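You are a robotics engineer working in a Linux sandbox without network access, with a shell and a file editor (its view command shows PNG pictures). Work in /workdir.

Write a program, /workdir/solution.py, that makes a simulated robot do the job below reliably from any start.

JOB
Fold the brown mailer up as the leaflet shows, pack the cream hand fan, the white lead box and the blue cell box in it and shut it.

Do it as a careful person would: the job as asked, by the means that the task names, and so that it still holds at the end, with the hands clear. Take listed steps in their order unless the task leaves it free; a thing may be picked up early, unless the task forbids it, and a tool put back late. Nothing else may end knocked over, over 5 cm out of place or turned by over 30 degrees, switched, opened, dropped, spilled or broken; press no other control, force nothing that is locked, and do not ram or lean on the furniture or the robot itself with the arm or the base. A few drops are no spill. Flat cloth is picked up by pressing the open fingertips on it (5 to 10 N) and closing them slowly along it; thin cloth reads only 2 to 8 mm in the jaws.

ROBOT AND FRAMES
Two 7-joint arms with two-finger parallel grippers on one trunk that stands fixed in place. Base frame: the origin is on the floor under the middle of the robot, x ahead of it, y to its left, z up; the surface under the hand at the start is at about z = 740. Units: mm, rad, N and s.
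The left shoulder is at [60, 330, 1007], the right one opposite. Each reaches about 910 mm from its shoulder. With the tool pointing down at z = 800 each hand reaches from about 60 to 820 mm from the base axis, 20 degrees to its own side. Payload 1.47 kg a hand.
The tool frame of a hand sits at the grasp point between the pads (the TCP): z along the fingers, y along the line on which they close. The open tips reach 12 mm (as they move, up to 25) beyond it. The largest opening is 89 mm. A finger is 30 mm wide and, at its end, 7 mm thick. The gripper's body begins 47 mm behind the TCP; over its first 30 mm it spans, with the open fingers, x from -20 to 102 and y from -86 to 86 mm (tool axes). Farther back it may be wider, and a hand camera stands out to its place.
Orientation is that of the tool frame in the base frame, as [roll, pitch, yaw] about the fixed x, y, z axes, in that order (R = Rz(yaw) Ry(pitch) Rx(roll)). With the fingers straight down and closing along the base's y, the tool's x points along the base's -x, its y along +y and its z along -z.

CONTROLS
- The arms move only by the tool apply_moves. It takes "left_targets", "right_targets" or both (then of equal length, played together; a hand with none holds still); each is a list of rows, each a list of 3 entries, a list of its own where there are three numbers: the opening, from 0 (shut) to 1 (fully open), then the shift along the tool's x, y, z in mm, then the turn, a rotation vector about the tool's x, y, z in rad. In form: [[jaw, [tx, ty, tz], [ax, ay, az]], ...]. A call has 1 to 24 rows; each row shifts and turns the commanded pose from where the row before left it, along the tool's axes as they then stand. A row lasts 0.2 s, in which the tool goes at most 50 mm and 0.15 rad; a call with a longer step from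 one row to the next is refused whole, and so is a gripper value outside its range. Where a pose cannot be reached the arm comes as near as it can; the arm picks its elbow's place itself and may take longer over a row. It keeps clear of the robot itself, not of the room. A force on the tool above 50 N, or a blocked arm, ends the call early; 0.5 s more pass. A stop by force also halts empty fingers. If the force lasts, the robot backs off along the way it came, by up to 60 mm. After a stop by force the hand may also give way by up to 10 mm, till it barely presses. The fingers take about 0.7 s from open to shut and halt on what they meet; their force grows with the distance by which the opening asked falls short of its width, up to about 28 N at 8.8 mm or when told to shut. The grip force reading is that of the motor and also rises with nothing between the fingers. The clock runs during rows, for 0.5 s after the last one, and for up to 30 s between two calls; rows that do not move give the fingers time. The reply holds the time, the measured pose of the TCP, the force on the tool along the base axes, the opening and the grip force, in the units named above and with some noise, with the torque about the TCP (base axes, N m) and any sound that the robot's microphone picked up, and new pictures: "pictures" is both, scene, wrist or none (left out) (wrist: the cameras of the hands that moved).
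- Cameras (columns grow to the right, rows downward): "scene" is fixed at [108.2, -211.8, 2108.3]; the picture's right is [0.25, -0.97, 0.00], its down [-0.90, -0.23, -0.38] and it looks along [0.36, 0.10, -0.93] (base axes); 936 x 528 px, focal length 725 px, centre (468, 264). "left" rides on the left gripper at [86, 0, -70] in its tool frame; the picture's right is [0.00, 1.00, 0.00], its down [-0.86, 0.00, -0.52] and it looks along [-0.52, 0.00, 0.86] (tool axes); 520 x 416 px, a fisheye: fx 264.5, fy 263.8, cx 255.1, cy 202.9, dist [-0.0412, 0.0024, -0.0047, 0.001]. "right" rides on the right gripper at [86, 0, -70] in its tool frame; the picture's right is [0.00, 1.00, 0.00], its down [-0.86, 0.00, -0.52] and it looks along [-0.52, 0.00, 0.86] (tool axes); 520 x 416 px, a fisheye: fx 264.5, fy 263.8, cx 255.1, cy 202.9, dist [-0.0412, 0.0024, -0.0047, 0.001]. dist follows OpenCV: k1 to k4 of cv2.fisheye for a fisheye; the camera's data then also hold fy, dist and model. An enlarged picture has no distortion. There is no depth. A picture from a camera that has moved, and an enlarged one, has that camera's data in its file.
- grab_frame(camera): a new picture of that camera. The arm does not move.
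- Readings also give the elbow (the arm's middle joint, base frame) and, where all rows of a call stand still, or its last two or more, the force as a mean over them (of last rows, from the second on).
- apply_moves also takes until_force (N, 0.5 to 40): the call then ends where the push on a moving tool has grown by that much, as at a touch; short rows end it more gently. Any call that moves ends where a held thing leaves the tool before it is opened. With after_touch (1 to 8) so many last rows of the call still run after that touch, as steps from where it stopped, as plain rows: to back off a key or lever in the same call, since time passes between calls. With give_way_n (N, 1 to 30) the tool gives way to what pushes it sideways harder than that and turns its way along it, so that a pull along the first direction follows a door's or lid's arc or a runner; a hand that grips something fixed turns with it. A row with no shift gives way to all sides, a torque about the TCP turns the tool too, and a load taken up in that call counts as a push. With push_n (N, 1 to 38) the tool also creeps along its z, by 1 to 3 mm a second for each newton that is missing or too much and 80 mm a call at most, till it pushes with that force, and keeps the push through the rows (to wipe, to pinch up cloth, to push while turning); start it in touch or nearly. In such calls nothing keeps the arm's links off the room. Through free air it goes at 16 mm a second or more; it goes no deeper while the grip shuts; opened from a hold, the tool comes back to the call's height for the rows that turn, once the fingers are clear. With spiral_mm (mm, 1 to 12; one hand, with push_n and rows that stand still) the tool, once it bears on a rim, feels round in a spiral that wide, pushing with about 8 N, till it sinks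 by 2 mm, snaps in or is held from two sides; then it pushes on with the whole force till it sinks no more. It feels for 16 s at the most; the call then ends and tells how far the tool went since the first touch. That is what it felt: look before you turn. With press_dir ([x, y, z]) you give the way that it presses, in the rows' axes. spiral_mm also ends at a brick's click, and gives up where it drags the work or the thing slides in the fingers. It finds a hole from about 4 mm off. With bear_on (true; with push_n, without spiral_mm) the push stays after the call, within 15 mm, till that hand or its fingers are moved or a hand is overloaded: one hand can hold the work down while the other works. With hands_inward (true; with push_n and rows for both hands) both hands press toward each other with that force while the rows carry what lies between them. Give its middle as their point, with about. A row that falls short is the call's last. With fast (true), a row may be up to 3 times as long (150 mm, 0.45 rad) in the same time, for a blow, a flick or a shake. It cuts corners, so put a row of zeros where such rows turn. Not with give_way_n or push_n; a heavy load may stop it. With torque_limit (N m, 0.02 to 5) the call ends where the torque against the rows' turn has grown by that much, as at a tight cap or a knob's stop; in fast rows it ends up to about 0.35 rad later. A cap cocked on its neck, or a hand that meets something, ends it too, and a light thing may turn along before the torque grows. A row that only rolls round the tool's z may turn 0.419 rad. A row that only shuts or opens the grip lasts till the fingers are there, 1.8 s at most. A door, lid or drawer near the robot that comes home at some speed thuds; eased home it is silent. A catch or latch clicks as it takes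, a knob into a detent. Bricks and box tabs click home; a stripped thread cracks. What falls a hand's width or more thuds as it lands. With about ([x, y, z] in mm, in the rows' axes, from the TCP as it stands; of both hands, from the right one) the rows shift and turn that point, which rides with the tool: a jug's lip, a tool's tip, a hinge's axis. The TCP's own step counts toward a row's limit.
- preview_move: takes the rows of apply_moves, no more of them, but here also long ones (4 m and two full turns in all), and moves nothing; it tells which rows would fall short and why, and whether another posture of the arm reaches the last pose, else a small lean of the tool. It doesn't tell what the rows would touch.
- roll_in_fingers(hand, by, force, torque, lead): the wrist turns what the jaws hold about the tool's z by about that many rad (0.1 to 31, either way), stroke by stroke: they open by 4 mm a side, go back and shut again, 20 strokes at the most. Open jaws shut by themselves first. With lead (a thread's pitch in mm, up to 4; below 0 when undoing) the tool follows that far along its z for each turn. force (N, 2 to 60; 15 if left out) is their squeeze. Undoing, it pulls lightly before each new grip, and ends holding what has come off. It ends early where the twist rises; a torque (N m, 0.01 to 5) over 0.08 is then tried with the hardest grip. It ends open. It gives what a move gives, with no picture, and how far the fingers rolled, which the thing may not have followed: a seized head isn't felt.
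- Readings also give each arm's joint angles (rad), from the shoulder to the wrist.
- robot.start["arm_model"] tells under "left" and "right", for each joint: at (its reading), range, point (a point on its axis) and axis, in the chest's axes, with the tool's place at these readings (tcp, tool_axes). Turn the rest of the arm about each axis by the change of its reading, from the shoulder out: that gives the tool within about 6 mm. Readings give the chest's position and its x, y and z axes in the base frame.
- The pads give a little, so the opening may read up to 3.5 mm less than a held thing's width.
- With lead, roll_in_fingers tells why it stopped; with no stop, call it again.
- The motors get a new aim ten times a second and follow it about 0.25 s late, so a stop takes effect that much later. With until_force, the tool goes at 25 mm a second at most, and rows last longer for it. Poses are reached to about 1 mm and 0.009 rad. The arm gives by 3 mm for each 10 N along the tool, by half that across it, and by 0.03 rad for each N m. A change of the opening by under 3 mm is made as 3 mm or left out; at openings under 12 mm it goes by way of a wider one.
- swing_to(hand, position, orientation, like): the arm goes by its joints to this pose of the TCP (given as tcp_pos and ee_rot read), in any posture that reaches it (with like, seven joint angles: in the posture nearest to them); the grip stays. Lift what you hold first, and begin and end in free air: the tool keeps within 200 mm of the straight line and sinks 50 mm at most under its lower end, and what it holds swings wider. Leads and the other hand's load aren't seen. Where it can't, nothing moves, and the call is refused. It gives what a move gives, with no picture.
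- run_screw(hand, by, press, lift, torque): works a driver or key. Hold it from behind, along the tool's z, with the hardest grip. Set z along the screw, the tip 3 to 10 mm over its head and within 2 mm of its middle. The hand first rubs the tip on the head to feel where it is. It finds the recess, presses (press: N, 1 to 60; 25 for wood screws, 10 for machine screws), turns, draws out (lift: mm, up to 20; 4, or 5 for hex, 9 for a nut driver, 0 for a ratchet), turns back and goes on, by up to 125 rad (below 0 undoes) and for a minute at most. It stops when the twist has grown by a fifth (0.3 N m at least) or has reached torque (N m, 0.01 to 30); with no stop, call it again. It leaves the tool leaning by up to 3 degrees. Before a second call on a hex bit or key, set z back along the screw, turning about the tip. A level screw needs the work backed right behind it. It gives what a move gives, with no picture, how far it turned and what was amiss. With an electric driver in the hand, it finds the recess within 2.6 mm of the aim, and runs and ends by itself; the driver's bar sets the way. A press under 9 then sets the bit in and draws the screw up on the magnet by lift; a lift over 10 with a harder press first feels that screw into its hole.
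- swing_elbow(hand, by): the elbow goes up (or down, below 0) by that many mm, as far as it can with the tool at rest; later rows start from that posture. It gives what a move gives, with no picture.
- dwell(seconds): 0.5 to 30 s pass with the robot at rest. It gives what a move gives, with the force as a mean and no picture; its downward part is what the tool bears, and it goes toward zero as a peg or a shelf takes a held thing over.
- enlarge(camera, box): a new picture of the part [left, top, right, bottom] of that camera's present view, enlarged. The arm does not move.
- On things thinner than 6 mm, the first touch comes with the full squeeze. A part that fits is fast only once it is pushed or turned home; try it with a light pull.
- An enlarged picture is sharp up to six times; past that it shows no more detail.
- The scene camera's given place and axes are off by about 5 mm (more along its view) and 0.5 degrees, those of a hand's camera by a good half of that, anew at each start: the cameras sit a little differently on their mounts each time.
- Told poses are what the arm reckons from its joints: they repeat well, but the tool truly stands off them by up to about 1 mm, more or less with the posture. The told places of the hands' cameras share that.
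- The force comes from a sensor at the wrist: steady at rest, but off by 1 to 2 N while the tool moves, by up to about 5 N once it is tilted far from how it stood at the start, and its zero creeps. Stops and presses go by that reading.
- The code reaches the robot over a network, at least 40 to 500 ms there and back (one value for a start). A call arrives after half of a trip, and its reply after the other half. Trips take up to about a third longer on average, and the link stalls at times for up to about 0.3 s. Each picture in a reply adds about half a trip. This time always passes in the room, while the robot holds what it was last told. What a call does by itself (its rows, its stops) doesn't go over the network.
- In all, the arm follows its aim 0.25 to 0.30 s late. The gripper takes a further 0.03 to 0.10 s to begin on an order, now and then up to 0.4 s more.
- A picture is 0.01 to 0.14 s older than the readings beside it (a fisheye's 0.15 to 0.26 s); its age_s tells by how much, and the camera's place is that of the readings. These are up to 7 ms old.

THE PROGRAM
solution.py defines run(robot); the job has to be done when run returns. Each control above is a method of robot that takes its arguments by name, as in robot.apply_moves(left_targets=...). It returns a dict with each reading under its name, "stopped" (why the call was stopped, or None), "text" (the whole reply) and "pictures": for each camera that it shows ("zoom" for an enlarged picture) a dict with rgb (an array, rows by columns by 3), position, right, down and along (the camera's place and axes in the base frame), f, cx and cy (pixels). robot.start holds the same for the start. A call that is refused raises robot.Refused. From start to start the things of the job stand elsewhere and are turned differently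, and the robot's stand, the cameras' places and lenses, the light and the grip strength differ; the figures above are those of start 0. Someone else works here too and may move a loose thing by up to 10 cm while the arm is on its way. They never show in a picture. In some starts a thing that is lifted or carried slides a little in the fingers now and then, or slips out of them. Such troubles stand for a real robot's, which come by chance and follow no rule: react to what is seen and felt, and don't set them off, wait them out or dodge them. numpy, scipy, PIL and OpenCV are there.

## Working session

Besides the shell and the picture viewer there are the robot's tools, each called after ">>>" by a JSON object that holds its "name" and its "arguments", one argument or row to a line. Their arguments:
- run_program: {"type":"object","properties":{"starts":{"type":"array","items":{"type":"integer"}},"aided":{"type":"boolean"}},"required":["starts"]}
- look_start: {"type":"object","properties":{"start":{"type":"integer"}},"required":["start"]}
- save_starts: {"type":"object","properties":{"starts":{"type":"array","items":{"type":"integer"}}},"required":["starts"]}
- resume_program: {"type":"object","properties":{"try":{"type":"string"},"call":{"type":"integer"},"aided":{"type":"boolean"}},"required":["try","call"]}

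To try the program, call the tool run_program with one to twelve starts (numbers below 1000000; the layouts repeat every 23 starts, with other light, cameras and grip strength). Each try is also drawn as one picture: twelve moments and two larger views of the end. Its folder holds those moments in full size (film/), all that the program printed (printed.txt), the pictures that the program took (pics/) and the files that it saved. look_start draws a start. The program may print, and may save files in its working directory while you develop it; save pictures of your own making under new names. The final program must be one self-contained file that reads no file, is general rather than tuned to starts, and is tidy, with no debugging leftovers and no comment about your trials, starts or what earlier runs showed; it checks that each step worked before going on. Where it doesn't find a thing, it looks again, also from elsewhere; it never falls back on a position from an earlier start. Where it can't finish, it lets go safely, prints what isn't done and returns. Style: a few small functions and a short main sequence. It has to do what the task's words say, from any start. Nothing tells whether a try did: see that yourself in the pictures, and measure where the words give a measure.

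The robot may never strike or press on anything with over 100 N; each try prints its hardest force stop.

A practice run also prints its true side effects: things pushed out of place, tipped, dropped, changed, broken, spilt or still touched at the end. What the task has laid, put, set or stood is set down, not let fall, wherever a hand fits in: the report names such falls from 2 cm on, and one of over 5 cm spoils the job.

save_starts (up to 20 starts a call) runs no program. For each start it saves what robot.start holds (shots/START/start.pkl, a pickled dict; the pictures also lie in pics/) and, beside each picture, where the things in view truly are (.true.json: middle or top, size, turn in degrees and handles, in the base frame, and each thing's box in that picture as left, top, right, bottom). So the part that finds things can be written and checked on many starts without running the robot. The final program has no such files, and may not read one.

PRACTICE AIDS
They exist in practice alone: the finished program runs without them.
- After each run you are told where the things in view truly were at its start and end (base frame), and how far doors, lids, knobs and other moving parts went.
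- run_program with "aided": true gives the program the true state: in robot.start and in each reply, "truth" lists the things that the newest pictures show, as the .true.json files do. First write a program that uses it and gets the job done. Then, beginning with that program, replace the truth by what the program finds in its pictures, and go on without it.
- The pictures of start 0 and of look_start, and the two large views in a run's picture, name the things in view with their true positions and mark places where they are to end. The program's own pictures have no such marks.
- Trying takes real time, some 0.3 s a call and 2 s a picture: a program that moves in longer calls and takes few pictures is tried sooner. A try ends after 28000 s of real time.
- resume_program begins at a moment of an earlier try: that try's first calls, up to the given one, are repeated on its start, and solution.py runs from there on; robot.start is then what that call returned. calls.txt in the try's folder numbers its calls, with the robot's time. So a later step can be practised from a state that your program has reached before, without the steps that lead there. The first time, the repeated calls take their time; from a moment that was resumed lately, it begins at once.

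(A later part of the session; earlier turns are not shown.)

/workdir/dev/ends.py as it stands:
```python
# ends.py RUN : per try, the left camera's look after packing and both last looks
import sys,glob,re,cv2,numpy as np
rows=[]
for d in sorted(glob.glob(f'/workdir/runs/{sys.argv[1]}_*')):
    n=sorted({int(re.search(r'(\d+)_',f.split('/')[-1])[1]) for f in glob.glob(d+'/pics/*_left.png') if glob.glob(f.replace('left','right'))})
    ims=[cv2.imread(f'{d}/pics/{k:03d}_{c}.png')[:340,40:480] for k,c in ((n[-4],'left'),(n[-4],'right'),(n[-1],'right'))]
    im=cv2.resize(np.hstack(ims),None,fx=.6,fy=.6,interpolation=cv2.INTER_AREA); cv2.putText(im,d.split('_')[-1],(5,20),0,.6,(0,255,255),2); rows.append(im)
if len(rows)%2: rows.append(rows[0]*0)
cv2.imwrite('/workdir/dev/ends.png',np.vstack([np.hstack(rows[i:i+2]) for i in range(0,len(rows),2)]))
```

View /workdir/dev/ends.png

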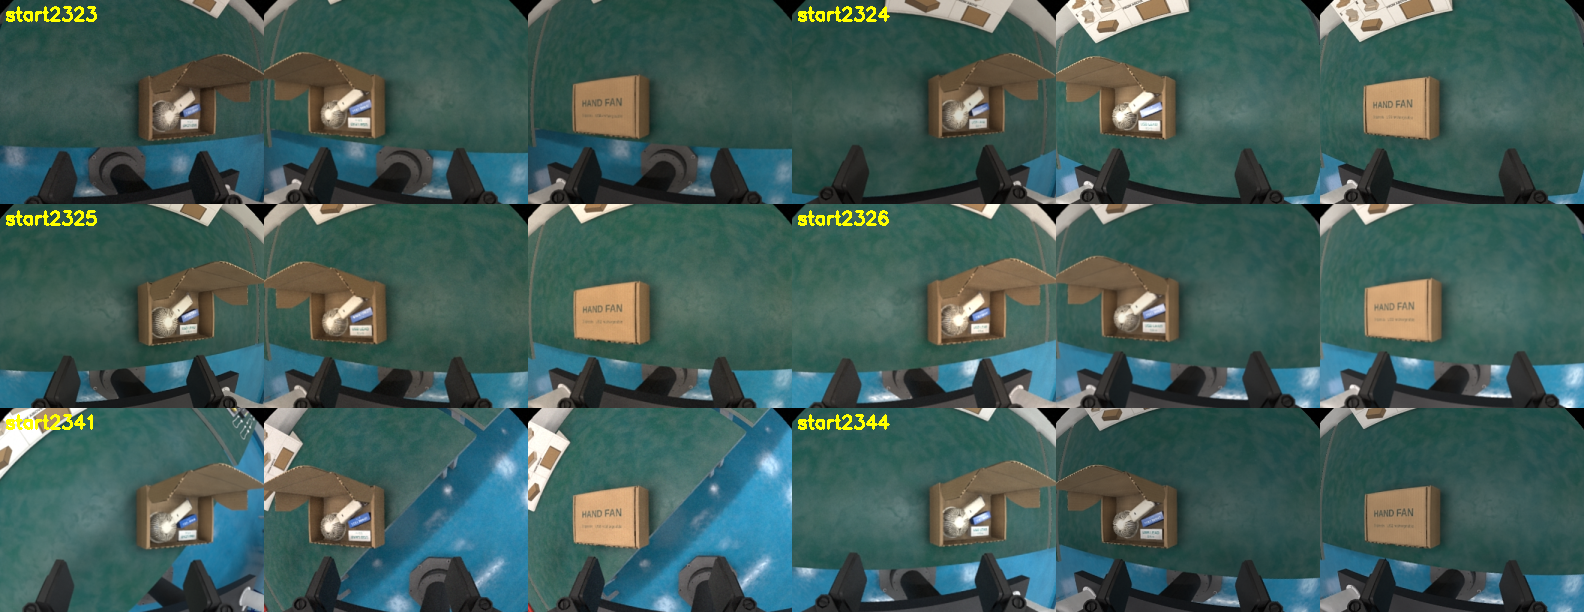

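View /workdir/dev/leaf.png

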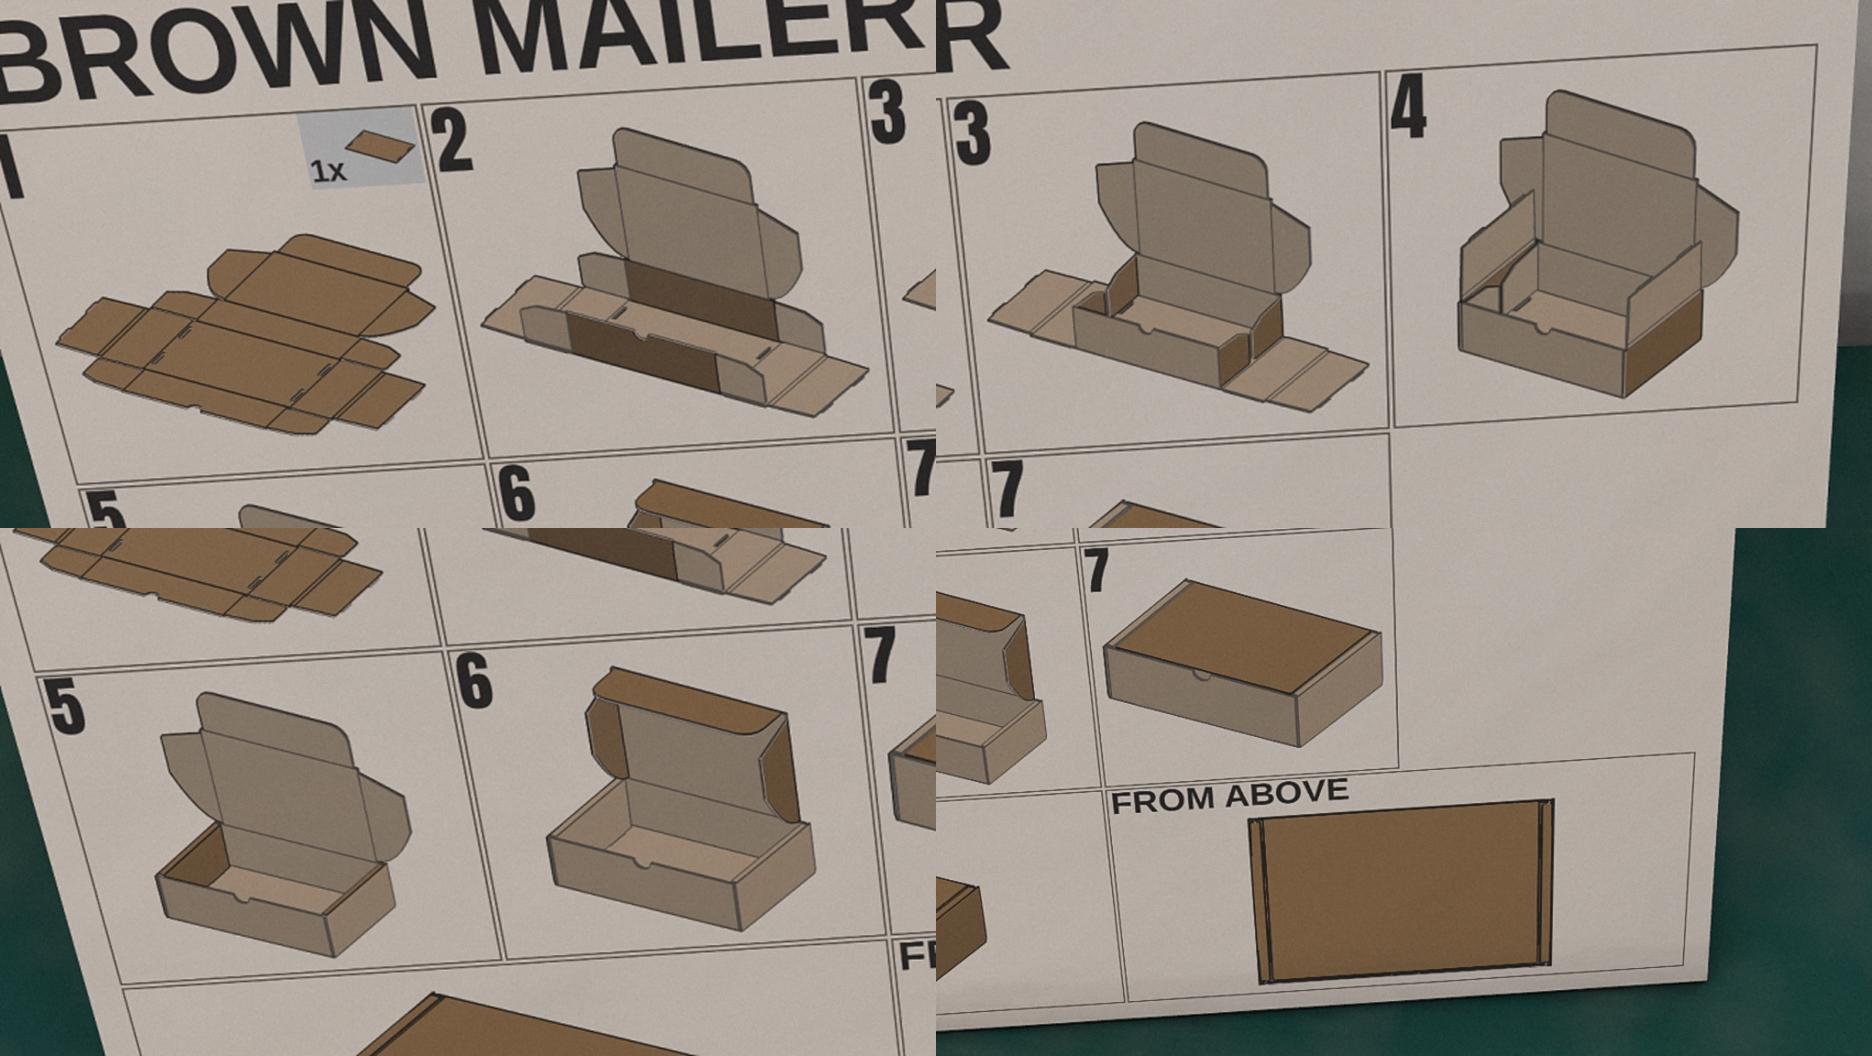

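>>> {"name": "run_program", "arguments": {
  "starts": [2328,2329,2330,2333,2336]
}}

```text
start 2328: the program ran to its end; ended at 644 s after 260 calls; force stops 0; side effects: none; picture: runs/101_start2328/film.png
truly, at the start (base frame, mm): brown mailer middle [514.0, 52.0, 741.0], turned -69.0 degrees; cream hand fan middle [646.0, 377.0, 761.0], turned -78.0 degrees; brown mailer inside top [518.0, 54.0, 743.0], turned -69.0 degrees; white lead box middle [451.0, -251.0, 750.0], turned 117.0 degrees; blue cell box middle [658.0, -346.0, 751.0], turned -169.0 degrees; brown mailer right front ear middle [467.0, -127.0, 741.0], turned to -0.0 degrees (shut 90.0, open 0.0); brown mailer left outer wall middle [458.0, 194.0, 741.0], turned to 0.0 degrees (shut 90.0, open 0.0); brown mailer left wall top middle [445.0, 229.0, 741.0], turned to 0.0 degrees (shut 90.0, open 0.0); brown mailer left front ear middle [358.0, 152.0, 741.0], turned to -0.0 degrees (shut 90.0, open 0.0); brown mailer left inner wall middle [432.0, 263.0, 741.0], turned to 0.0 degrees (shut 90.0, open 0.0); brown mailer right outer wall middle [569.0, -90.0, 741.0], turned to 0.0 degrees (shut 90.0, open 0.0); brown mailer right wall top middle [583.0, -125.0, 741.0], turned to 0.0 degrees (shut 90.0, open 0.0); brown mailer left back ear middle [561.0, 232.0, 741.0], turned to 0.0 degrees (shut 90.0, open 0.0); brown mailer right inner wall middle [596.0, -159.0, 741.0], turned to 0.0 degrees (shut 90.0, open 0.0); brown mailer front wall middle [411.0, 12.0, 741.0], turned to 0.0 degrees (shut 90.0, open 0.0); brown mailer back wall middle [617.0, 92.0, 741.0], turned to -0.0 degrees (shut 90.0, open 0.0)
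truly, at the end (base frame, mm): brown mailer middle [451.0, 3.0, 741.0], turned -89.0 degrees; brown mailer right wall top middle [454.0, -112.0, 810.0], turned to 86.7 degrees (shut 90.0, open 0.0); brown mailer left wall top middle [449.0, 119.0, 810.0], turned to 86.0 degrees (shut 90.0, open 0.0); brown mailer right outer wall middle [454.0, -115.0, 776.0], turned to 89.6 degrees (shut 90.0, open 0.0); brown mailer right lid wing middle [453.0, -101.0, 781.0], turned to 96.9 degrees (shut 90.0, open 0.0); brown mailer left outer wall middle [448.0, 122.0, 776.0], turned to 89.6 degrees (shut 90.0, open 0.0); brown mailer right inner wall middle [454.0, -108.0, 776.0], turned to 92.7 degrees (shut 90.0, open 0.0); brown mailer left lid wing middle [448.0, 105.0, 782.0], turned to 102.8 degrees (shut 90.0, open 0.0); brown mailer left inner wall middle [449.0, 115.0, 776.0], turned to 93.3 degrees (shut 90.0, open 0.0); brown mailer lid middle [452.0, 3.0, 807.0], turned to 90.8 degrees (shut 90.0, open 0.0); brown mailer front wall middle [374.0, 1.0, 775.0], turned to 89.2 degrees (shut 90.0, open 0.0); brown mailer back wall middle [527.0, 5.0, 776.0], turned to 91.0 degrees (shut 90.0, open 0.0)
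truly, parts that move: brown mailer right front ear turns from 90 (shut) to 0 (open) degrees: -0 at the start, -17.8 to 157.4 on the way, 89.6 at the end; brown mailer left outer wall turns from 90 (shut) to 0 (open) degrees: 0 at the start, -0.1 to 90.2 on the way, 89.6 at the end; brown mailer left wall top turns from 90 (shut) to 0 (open) degrees: 0 at the start, 0 to 99.1 on the way, 86 at the end; brown mailer left front ear turns from 90 (shut) to 0 (open) degrees: -0 at the start, -17.8 to 158.1 on the way, 89.6 at the end; brown mailer left inner wall turns from 90 (shut) to 0 (open) degrees: 0 at the start, 0 to 108.7 on the way, 93.3 at the end; brown mailer right outer wall turns from 90 (shut) to 0 (open) degrees: 0 at the start, -0.1 to 90.1 on the way, 89.6 at the end; brown mailer right wall top turns from 90 (shut) to 0 (open) degrees: 0 at the start, 0 to 98.9 on the way, 86.7 at the end; brown mailer left back ear turns from 90 (shut) to 0 (open) degrees: 0 at the start, -74.6 to 158.3 on the way, 89.7 at the end

start 2329: the program ran to its end; ended at 634 s after 267 calls; force stops 0; side effects: none; picture: runs/101_start2329/film.png
truly, at the start (base frame, mm): brown mailer middle [530.0, -21.0, 741.0], turned -84.0 degrees; cream hand fan middle [668.0, 297.0, 761.0], turned -102.0 degrees; brown mailer inside top [534.0, -20.0, 743.0], turned -84.0 degrees; white lead box middle [662.0, -371.0, 750.0], turned 111.0 degrees; blue cell box middle [692.0, -220.0, 751.0], turned -122.0 degrees; brown mailer right front ear middle [436.0, -181.0, 741.0], turned to -0.0 degrees (shut 90.0, open 0.0); brown mailer right inner wall middle [552.0, -246.0, 741.0], turned to 0.0 degrees (shut 90.0, open 0.0); brown mailer right wall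 top middle [549.0, -210.0, 741.0], turned to 0.0 degrees (shut 90.0, open 0.0); brown mailer right outer wall middle [545.0, -172.0, 741.0], turned to 0.0 degrees (shut 90.0, open 0.0); brown mailer right back ear middle [654.0, -159.0, 741.0], turned to 0.0 degrees (shut 90.0, open 0.0); brown mailer left front ear middle [407.0, 118.0, 741.0], turned to -0.0 degrees (shut 90.0, open 0.0); brown mailer front wall middle [420.0, -32.0, 741.0], turned to 0.0 degrees (shut 90.0, open 0.0); brown mailer left wall top middle [511.0, 168.0, 741.0], turned to 0.0 degrees (shut 90.0, open 0.0); brown mailer left inner wall middle [508.0, 205.0, 741.0], turned to 0.0 degrees (shut 90.0, open 0.0); brown mailer left outer wall middle [515.0, 131.0, 741.0], turned to 0.0 degrees (shut 90.0, open 0.0); brown mailer left back ear middle [624.0, 139.0, 741.0], turned to 0.0 degrees (shut 90.0, open 0.0)
truly, at the end (base frame, mm): brown mailer left wall top middle [498.0, 118.0, 810.0], turned to 86.7 degrees (shut 90.0, open 0.0); brown mailer right wall top middle [500.0, -112.0, 810.0], turned to 85.7 degrees (shut 90.0, open 0.0); brown mailer left lid wing middle [497.0, 104.0, 785.0], turned to 103.1 degrees (shut 90.0, open 0.0); brown mailer right lid wing middle [498.0, -101.0, 785.0], turned to 96.3 degrees (shut 90.0, open 0.0); brown mailer left outer wall middle [498.0, 122.0, 776.0], turned to 89.6 degrees (shut 90.0, open 0.0); brown mailer right outer wall middle [500.0, -115.0, 776.0], turned to 89.6 degrees (shut 90.0, open 0.0); brown mailer left inner wall middle [498.0, 115.0, 776.0], turned to 92.7 degrees (shut 90.0, open 0.0); brown mailer right inner wall middle [500.0, -108.0, 776.0], turned to 93.7 degrees (shut 90.0, open 0.0); brown mailer lid middle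 [500.0, 3.0, 810.0], turned to 89.1 degrees (shut 90.0, open 0.0); brown mailer tuck flap middle [425.0, 3.0, 780.0], turned to 90.4 degrees (shut 90.0, open 0.0); brown mailer front wall middle [422.0, 3.0, 775.0], turned to 89.2 degrees (shut 90.0, open 0.0); brown mailer back wall middle [575.0, 4.0, 776.0], turned to 90.4 degrees (shut 90.0, open 0.0)
truly, parts that move: brown mailer right front ear turns from 90 (shut) to 0 (open) degrees: -0 at the start, -18.9 to 157.8 on the way, 89.6 at the end; brown mailer right inner wall turns from 90 (shut) to 0 (open) degrees: 0 at the start, 0 to 108.5 on the way, 93.7 at the end; brown mailer right wall top turns from 90 (shut) to 0 (open) degrees: 0 at the start, 0 to 98.8 on the way, 85.7 at the end; brown mailer right outer wall turns from 90 (shut) to 0 (open) degrees: 0 at the start, -0.1 to 90.1 on the way, 89.6 at the end; brown mailer right back ear turns from 90 (shut) to 0 (open) degrees: 0 at the start, -73 to 165.9 on the way, 89.6 at the end; brown mailer left front ear turns from 90 (shut) to 0 (open) degrees: -0 at the start, -18.9 to 158.2 on the way, 89.6 at the end; brown mailer front wall turns from 90 (shut) to 0 (open) degrees: 0 at the start, 0 to 143.8 on the way, 89.2 at the end; brown mailer left wall top turns from 90 (shut) to 0 (open) degrees: 0 at the start, 0 to 99 on the way, 86.7 at the end

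start 2330: the program ran to its end; ended at 625 s after 296 calls; force stops 0; side effects: none; picture: runs/101_start2330/film.png
truly, at the start (base frame, mm): brown mailer middle [495.0, 70.0, 741.0], turned -87.0 degrees; cream hand fan middle [539.0, 416.0, 761.0], turned -115.0 degrees; brown mailer inside top [499.0, 70.0, 743.0], turned -87.0 degrees; white lead box middle [433.0, -248.0, 750.0], turned 146.0 degrees; blue cell box middle [538.0, -222.0, 751.0], turned -4.0 degrees; brown mailer right wall top middle [506.0, -119.0, 741.0], turned to 0.0 degrees (shut 90.0, open 0.0); brown mailer right inner wall middle [508.0, -156.0, 741.0], turned to 0.0 degrees (shut 90.0, open 0.0); brown mailer right front ear middle [395.0, -86.0, 741.0], turned to -0.0 degrees (shut 90.0, open 0.0); brown mailer right outer wall middle [504.0, -82.0, 741.0], turned to 0.0 degrees (shut 90.0, open 0.0); brown mailer right back ear middle [613.0, -73.0, 741.0], turned to 0.0 degrees (shut 90.0, open 0.0); brown mailer left front ear middle [377.0, 213.0, 741.0], turned to -0.0 degrees (shut 90.0, open 0.0); brown mailer front wall middle [385.0, 64.0, 741.0], turned to 0.0 degrees (shut 90.0, open 0.0); brown mailer left outer wall middle [486.0, 222.0, 741.0], turned to 0.0 degrees (shut 90.0, open 0.0); brown mailer left wall top middle [484.0, 260.0, 741.0], turned to 0.0 degrees (shut 90.0, open 0.0); brown mailer left inner wall middle [482.0, 296.0, 741.0], turned to 0.0 degrees (shut 90.0, open 0.0); brown mailer back wall middle [606.0, 77.0, 741.0], turned to -0.0 degrees (shut 90.0, open 0.0)
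truly, at the end (base frame, mm): brown mailer middle [447.0, 5.0, 741.0], turned -91.0 degrees; brown mailer right wall top middle [446.0, -110.0, 810.0], turned to 85.9 degrees (shut 90.0, open 0.0); brown mailer left wall top middle [448.0, 121.0, 810.0], turned to 86.8 degrees (shut 90.0, open 0.0); brown mailer right outer wall middle [446.0, -113.0, 776.0], turned to 89.6 degrees (shut 90.0, open 0.0); brown mailer left outer wall middle [448.0, 124.0, 776.0], turned to 89.6 degrees (shut 90.0, open 0.0); brown mailer right lid wing middle [444.0, -99.0, 782.0], turned to 95.6 degrees (shut 90.0, open 0.0); brown mailer left lid wing middle [446.0, 108.0, 782.0], turned to 100.5 degrees (shut 90.0, open 0.0); brown mailer right inner wall middle [446.0, -106.0, 776.0], turned to 93.4 degrees (shut 90.0, open 0.0); brown mailer left inner wall middle [448.0, 117.0, 776.0], turned to 92.6 degrees (shut 90.0, open 0.0); brown mailer lid middle [447.0, 5.0, 808.0], turned to 90.4 degrees (shut 90.0, open 0.0); brown mailer tuck flap middle [373.0, 6.0, 775.0], turned to 89.2 degrees (shut 90.0, open 0.0); brown mailer front wall middle [370.0, 6.0, 775.0], turned to 89.3 degrees (shut 90.0, open 0.0); brown mailer back wall middle [523.0, 5.0, 776.0], turned to 91.0 degrees (shut 90.0, open 0.0)
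truly, parts that move: brown mailer right wall top turns from 90 (shut) to 0 (open) degrees: 0 at the start, 0 to 98.7 on the way, 85.9 at the end; brown mailer right inner wall turns from 90 (shut) to 0 (open) degrees: 0 at the start, 0 to 107.2 on the way, 93.4 at the end; brown mailer right front ear turns from 90 (shut) to 0 (open) degrees: -0 at the start, -16.8 to 158.3 on the way, 89.6 at the end; brown mailer right outer wall turns from 90 (shut) to 0 (open) degrees: 0 at the start, -0.1 to 90.1 on the way, 89.6 at the end; brown mailer right back ear turns from 90 (shut) to 0 (open) degrees: 0 at the start, -75 to 164.1 on the way, 89.7 at the end; brown mailer left front ear turns from 90 (shut) to 0 (open) degrees: -0 at the start, -16.8 to 159.4 on the way, 89.6 at the end; brown mailer front wall turns from 90 (shut) to 0 (open) degrees: 0 at the start, 0 to 143 on the way, 89.3 at the end; brown mailer left outer wall turns from 90 (shut) to 0 (open) degrees: 0 at the start, -0.1 to 90.1 on the way, 89.6 at the end

start 2333: the program ran to its end; ended at 665 s after 294 calls; force stops 0; side effects: none; picture: runs/101_start2333/film.png
truly, at the start (base frame, mm): brown mailer middle [378.0, 1.0, 741.0], turned -82.0 degrees; cream hand fan middle [364.0, 380.0, 761.0], turned -123.0 degrees; brown mailer inside top [382.0, 1.0, 743.0], turned -82.0 degrees; white lead box middle [549.0, -243.0, 750.0], turned -88.0 degrees; blue cell box middle [289.0, -343.0, 751.0], turned 120.0 degrees; brown mailer left back ear middle [466.0, 164.0, 741.0], turned to 0.0 degrees (shut 90.0, open 0.0); brown mailer left outer wall middle [357.0, 152.0, 741.0], turned to 0.0 degrees (shut 90.0, open 0.0); brown mailer left wall top middle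 [352.0, 189.0, 741.0], turned to 0.0 degrees (shut 90.0, open 0.0); brown mailer back wall middle [488.0, 16.0, 741.0], turned to -0.0 degrees (shut 90.0, open 0.0); brown mailer left inner wall middle [347.0, 225.0, 741.0], turned to 0.0 degrees (shut 90.0, open 0.0); brown mailer left lid wing middle [580.0, 162.0, 741.0], turned to 0.0 degrees (shut 90.0, open 0.0); brown mailer right inner wall middle [409.0, -224.0, 741.0], turned to 0.0 degrees (shut 90.0, open 0.0); brown mailer lid middle [595.0, 30.0, 741.0], turned to -0.0 degrees (shut 90.0, open 0.0); brown mailer right wall top middle [404.0, -187.0, 741.0], turned to 0.0 degrees (shut 90.0, open 0.0); brown mailer left front ear middle [249.0, 134.0, 741.0], turned to -0.0 degrees (shut 90.0, open 0.0); brown mailer right outer wall middle [399.0, -150.0, 741.0], turned to 0.0 degrees (shut 90.0, open 0.0)
truly, at the end (base frame, mm): brown mailer right wall top middle [442.0, -117.0, 810.0], turned to 86.4 degrees (shut 90.0, open 0.0); brown mailer left wall top middle [446.0, 113.0, 810.0], turned to 87.0 degrees (shut 90.0, open 0.0); brown mailer right outer wall middle [442.0, -120.0, 776.0], turned to 89.6 degrees (shut 90.0, open 0.0); brown mailer right lid wing middle [441.0, -107.0, 782.0], turned to 94.3 degrees (shut 90.0, open 0.0); brown mailer left outer wall middle [446.0, 117.0, 776.0], turned to 89.6 degrees (shut 90.0, open 0.0); brown mailer right inner wall middle [442.0, -113.0, 776.0], turned to 93.0 degrees (shut 90.0, open 0.0); brown mailer left lid wing middle [444.0, 100.0, 782.0], turned to 101.8 degrees (shut 90.0, open 0.0); brown mailer left inner wall middle [446.0, 110.0, 776.0], turned to 92.4 degrees (shut 90.0, open 0.0); brown mailer lid middle [444.0, -2.0, 808.0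], turned to 90.4 degrees (shut 90.0, open 0.0); brown mailer front wall middle [367.0, 0.0, 775.0], turned to 89.3 degrees (shut 90.0, open 0.0); brown mailer tuck flap middle [370.0, -1.0, 775.0], turned to 89.2 degrees (shut 90.0, open 0.0); brown mailer back wall middle [520.0, -3.0, 776.0], turned to 91.0 degrees (shut 90.0, open 0.0)
truly, parts that move: brown mailer left back ear turns from 90 (shut) to 0 (open) degrees: 0 at the start, -76 to 158.2 on the way, 89.7 at the end; brown mailer left outer wall turns from 90 (shut) to 0 (open) degrees: 0 at the start, -0.1 to 90.2 on the way, 89.6 at the end; brown mailer left wall top turns from 90 (shut) to 0 (open) degrees: 0 at the start, 0 to 99.1 on the way, 87 at the end; brown mailer back wall turns from 90 (shut) to 0 (open) degrees: -0 at the start, -0 to 161.5 on the way, 91 at the end; brown mailer left inner wall turns from 90 (shut) to 0 (open) degrees: 0 at the start, 0 to 106.6 on the way, 92.4 at the end; brown mailer left lid wing turns from 90 (shut) to 0 (open) degrees: 0 at the start, -0.2 to 172 on the way, 101.8 at the end; brown mailer right inner wall turns from 90 (shut) to 0 (open) degrees: 0 at the start, 0 to 108.4 on the way, 93 at the end; brown mailer lid turns from 90 (shut) to 0 (open) degrees: -0 at the start, -2.3 to 90.6 on the way, 90.4 at the end

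start 2336: the program ran to its end; ended at 651 s after 286 calls; force stops 0; side effects: none; picture: runs/101_start2336/film.png
truly, at the start (base frame, mm): brown mailer middle [508.0, -63.0, 741.0], turned -86.0 degrees; cream hand fan middle [608.0, 305.0, 761.0], turned -69.0 degrees; brown mailer inside top [512.0, -62.0, 743.0], turned -86.0 degrees; white lead box middle [643.0, -390.0, 750.0], turned -64.0 degrees; blue cell box middle [718.0, -297.0, 751.0], turned -61.0 degrees; brown mailer left outer wall middle [497.0, 90.0, 741.0], turned to 0.0 degrees (shut 90.0, open 0.0); brown mailer left wall top middle [495.0, 127.0, 741.0], turned to 0.0 degrees (shut 90.0, open 0.0); brown mailer left front ear middle [389.0, 79.0, 741.0], turned to -0.0 degrees (shut 90.0, open 0.0); brown mailer left inner wall middle [492.0, 164.0, 741.0], turned to 0.0 degrees (shut 90.0, open 0.0); brown mailer left back ear middle [606.0, 95.0, 741.0], turned to 0.0 degrees (shut 90.0, open 0.0); brown mailer right front ear middle [410.0, -220.0, 741.0], turned to -0.0 degrees (shut 90.0, open 0.0); brown mailer front wall middle [398.0, -70.0, 741.0], turned to 0.0 degrees (shut 90.0, open 0.0); brown mailer right outer wall middle [519.0, -215.0, 741.0], turned to 0.0 degrees (shut 90.0, open 0.0); brown mailer right wall top middle [521.0, -252.0, 741.0], turned to 0.0 degrees (shut 90.0, open 0.0); brown mailer right inner wall middle [524.0, -289.0, 741.0], turned to 0.0 degrees (shut 90.0, open 0.0); brown mailer back wall middle [618.0, -55.0, 741.0], turned to -0.0 degrees (shut 90.0, open 0.0)
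truly, at the end (base frame, mm): brown mailer right wall top middle [507.0, -108.0, 810.0], turned to 87.6 degrees (shut 90.0, open 0.0); brown mailer left wall top middle [499.0, 123.0, 810.0], turned to 86.7 degrees (shut 90.0, open 0.0); brown mailer right outer wall middle [507.0, -111.0, 776.0], turned to 89.6 degrees (shut 90.0, open 0.0); brown mailer right lid wing middle [506.0, -97.0, 782.0], turned to 96.1 degrees (shut 90.0, open 0.0); brown mailer left outer wall middle [498.0, 126.0, 776.0], turned to 89.6 degrees (shut 90.0, open 0.0); brown mailer right inner wall middle [507.0, -104.0, 776.0], turned to 91.8 degrees (shut 90.0, open 0.0); brown mailer left lid wing middle [498.0, 109.0, 782.0], turned to 100.9 degrees (shut 90.0, open 0.0); brown mailer left inner wall middle [499.0, 119.0, 776.0], turned to 92.7 degrees (shut 90.0, open 0.0); brown mailer lid middle [503.0, 7.0, 808.0], turned to 90.5 degrees (shut 90.0, open 0.0); brown mailer front wall middle [426.0, 4.0, 775.0], turned to 89.2 degrees (shut 90.0, open 0.0); brown mailer back wall middle [579.0, 10.0, 776.0], turned to 91.0 degrees (shut 90.0, open 0.0)
truly, parts that move: brown mailer left outer wall turns from 90 (shut) to 0 (open) degrees: 0 at the start, -0.1 to 90.2 on the way, 89.6 at the end; brown mailer left wall top turns from 90 (shut) to 0 (open) degrees: 0 at the start, 0 to 99.1 on the way, 86.7 at the end; brown mailer left front ear turns from 90 (shut) to 0 (open) degrees: -0 at the start, -12.7 to 157.8 on the way, 89.6 at the end; brown mailer left inner wall turns from 90 (shut) to 0 (open) degrees: 0 at the start, 0 to 107.5 on the way, 92.7 at the end; brown mailer left back ear turns from 90 (shut) to 0 (open) degrees: 0 at the start, -74.3 to 156.9 on the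 way, 89.7 at the end; brown mailer right front ear turns from 90 (shut) to 0 (open) degrees: -0 at the start, -12.7 to 157.5 on the way, 89.6 at the end; brown mailer front wall turns from 90 (shut) to 0 (open) degrees: 0 at the start, 0 to 141.3 on the way, 89.2 at the end; brown mailer right outer wall turns from 90 (shut) to 0 (open) degrees: 0 at the start, -0.1 to 90.1 on the way, 89.6 at the end
```

```bash
cd /workdir; python3 dev/ends.py 101; cmp solution.py dev/old/final_b.py && cmp solution.py runs/101_start2336/solution.py && cmp solution.py runs/098_start2308/solution.py && echo "same file in all tries"; grep -H . runs/09[89]_*/printed.txt runs/10[01]_*/printed.txt; grep -n -E "^import|^from|open\(|truth|DEV" solution.py
```

```text
same file in all tries
runs/099_start2320/printed.txt:Trouble in trying to fold the left side: the mailer has slid in the fingers
runs/100_start2341/printed.txt:Trouble in trying to raise the front wall: an arm falls short of its aim
2:import re
3:from collections import namedtuple
4:from contextlib import suppress
5:from itertools import cycle
7:import cv2
8:import numpy as np
9:from scipy.spatial.transform import Rotation as Rot
```

View /workdir/dev/ends.png

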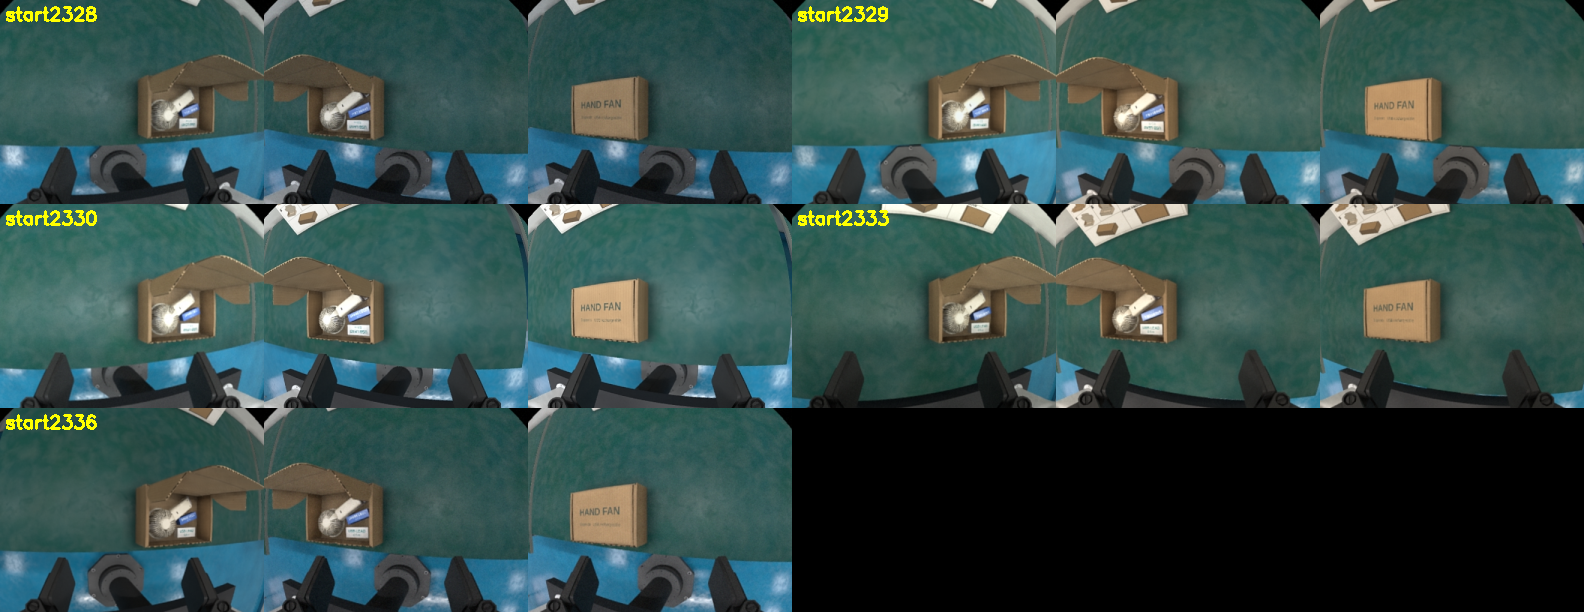

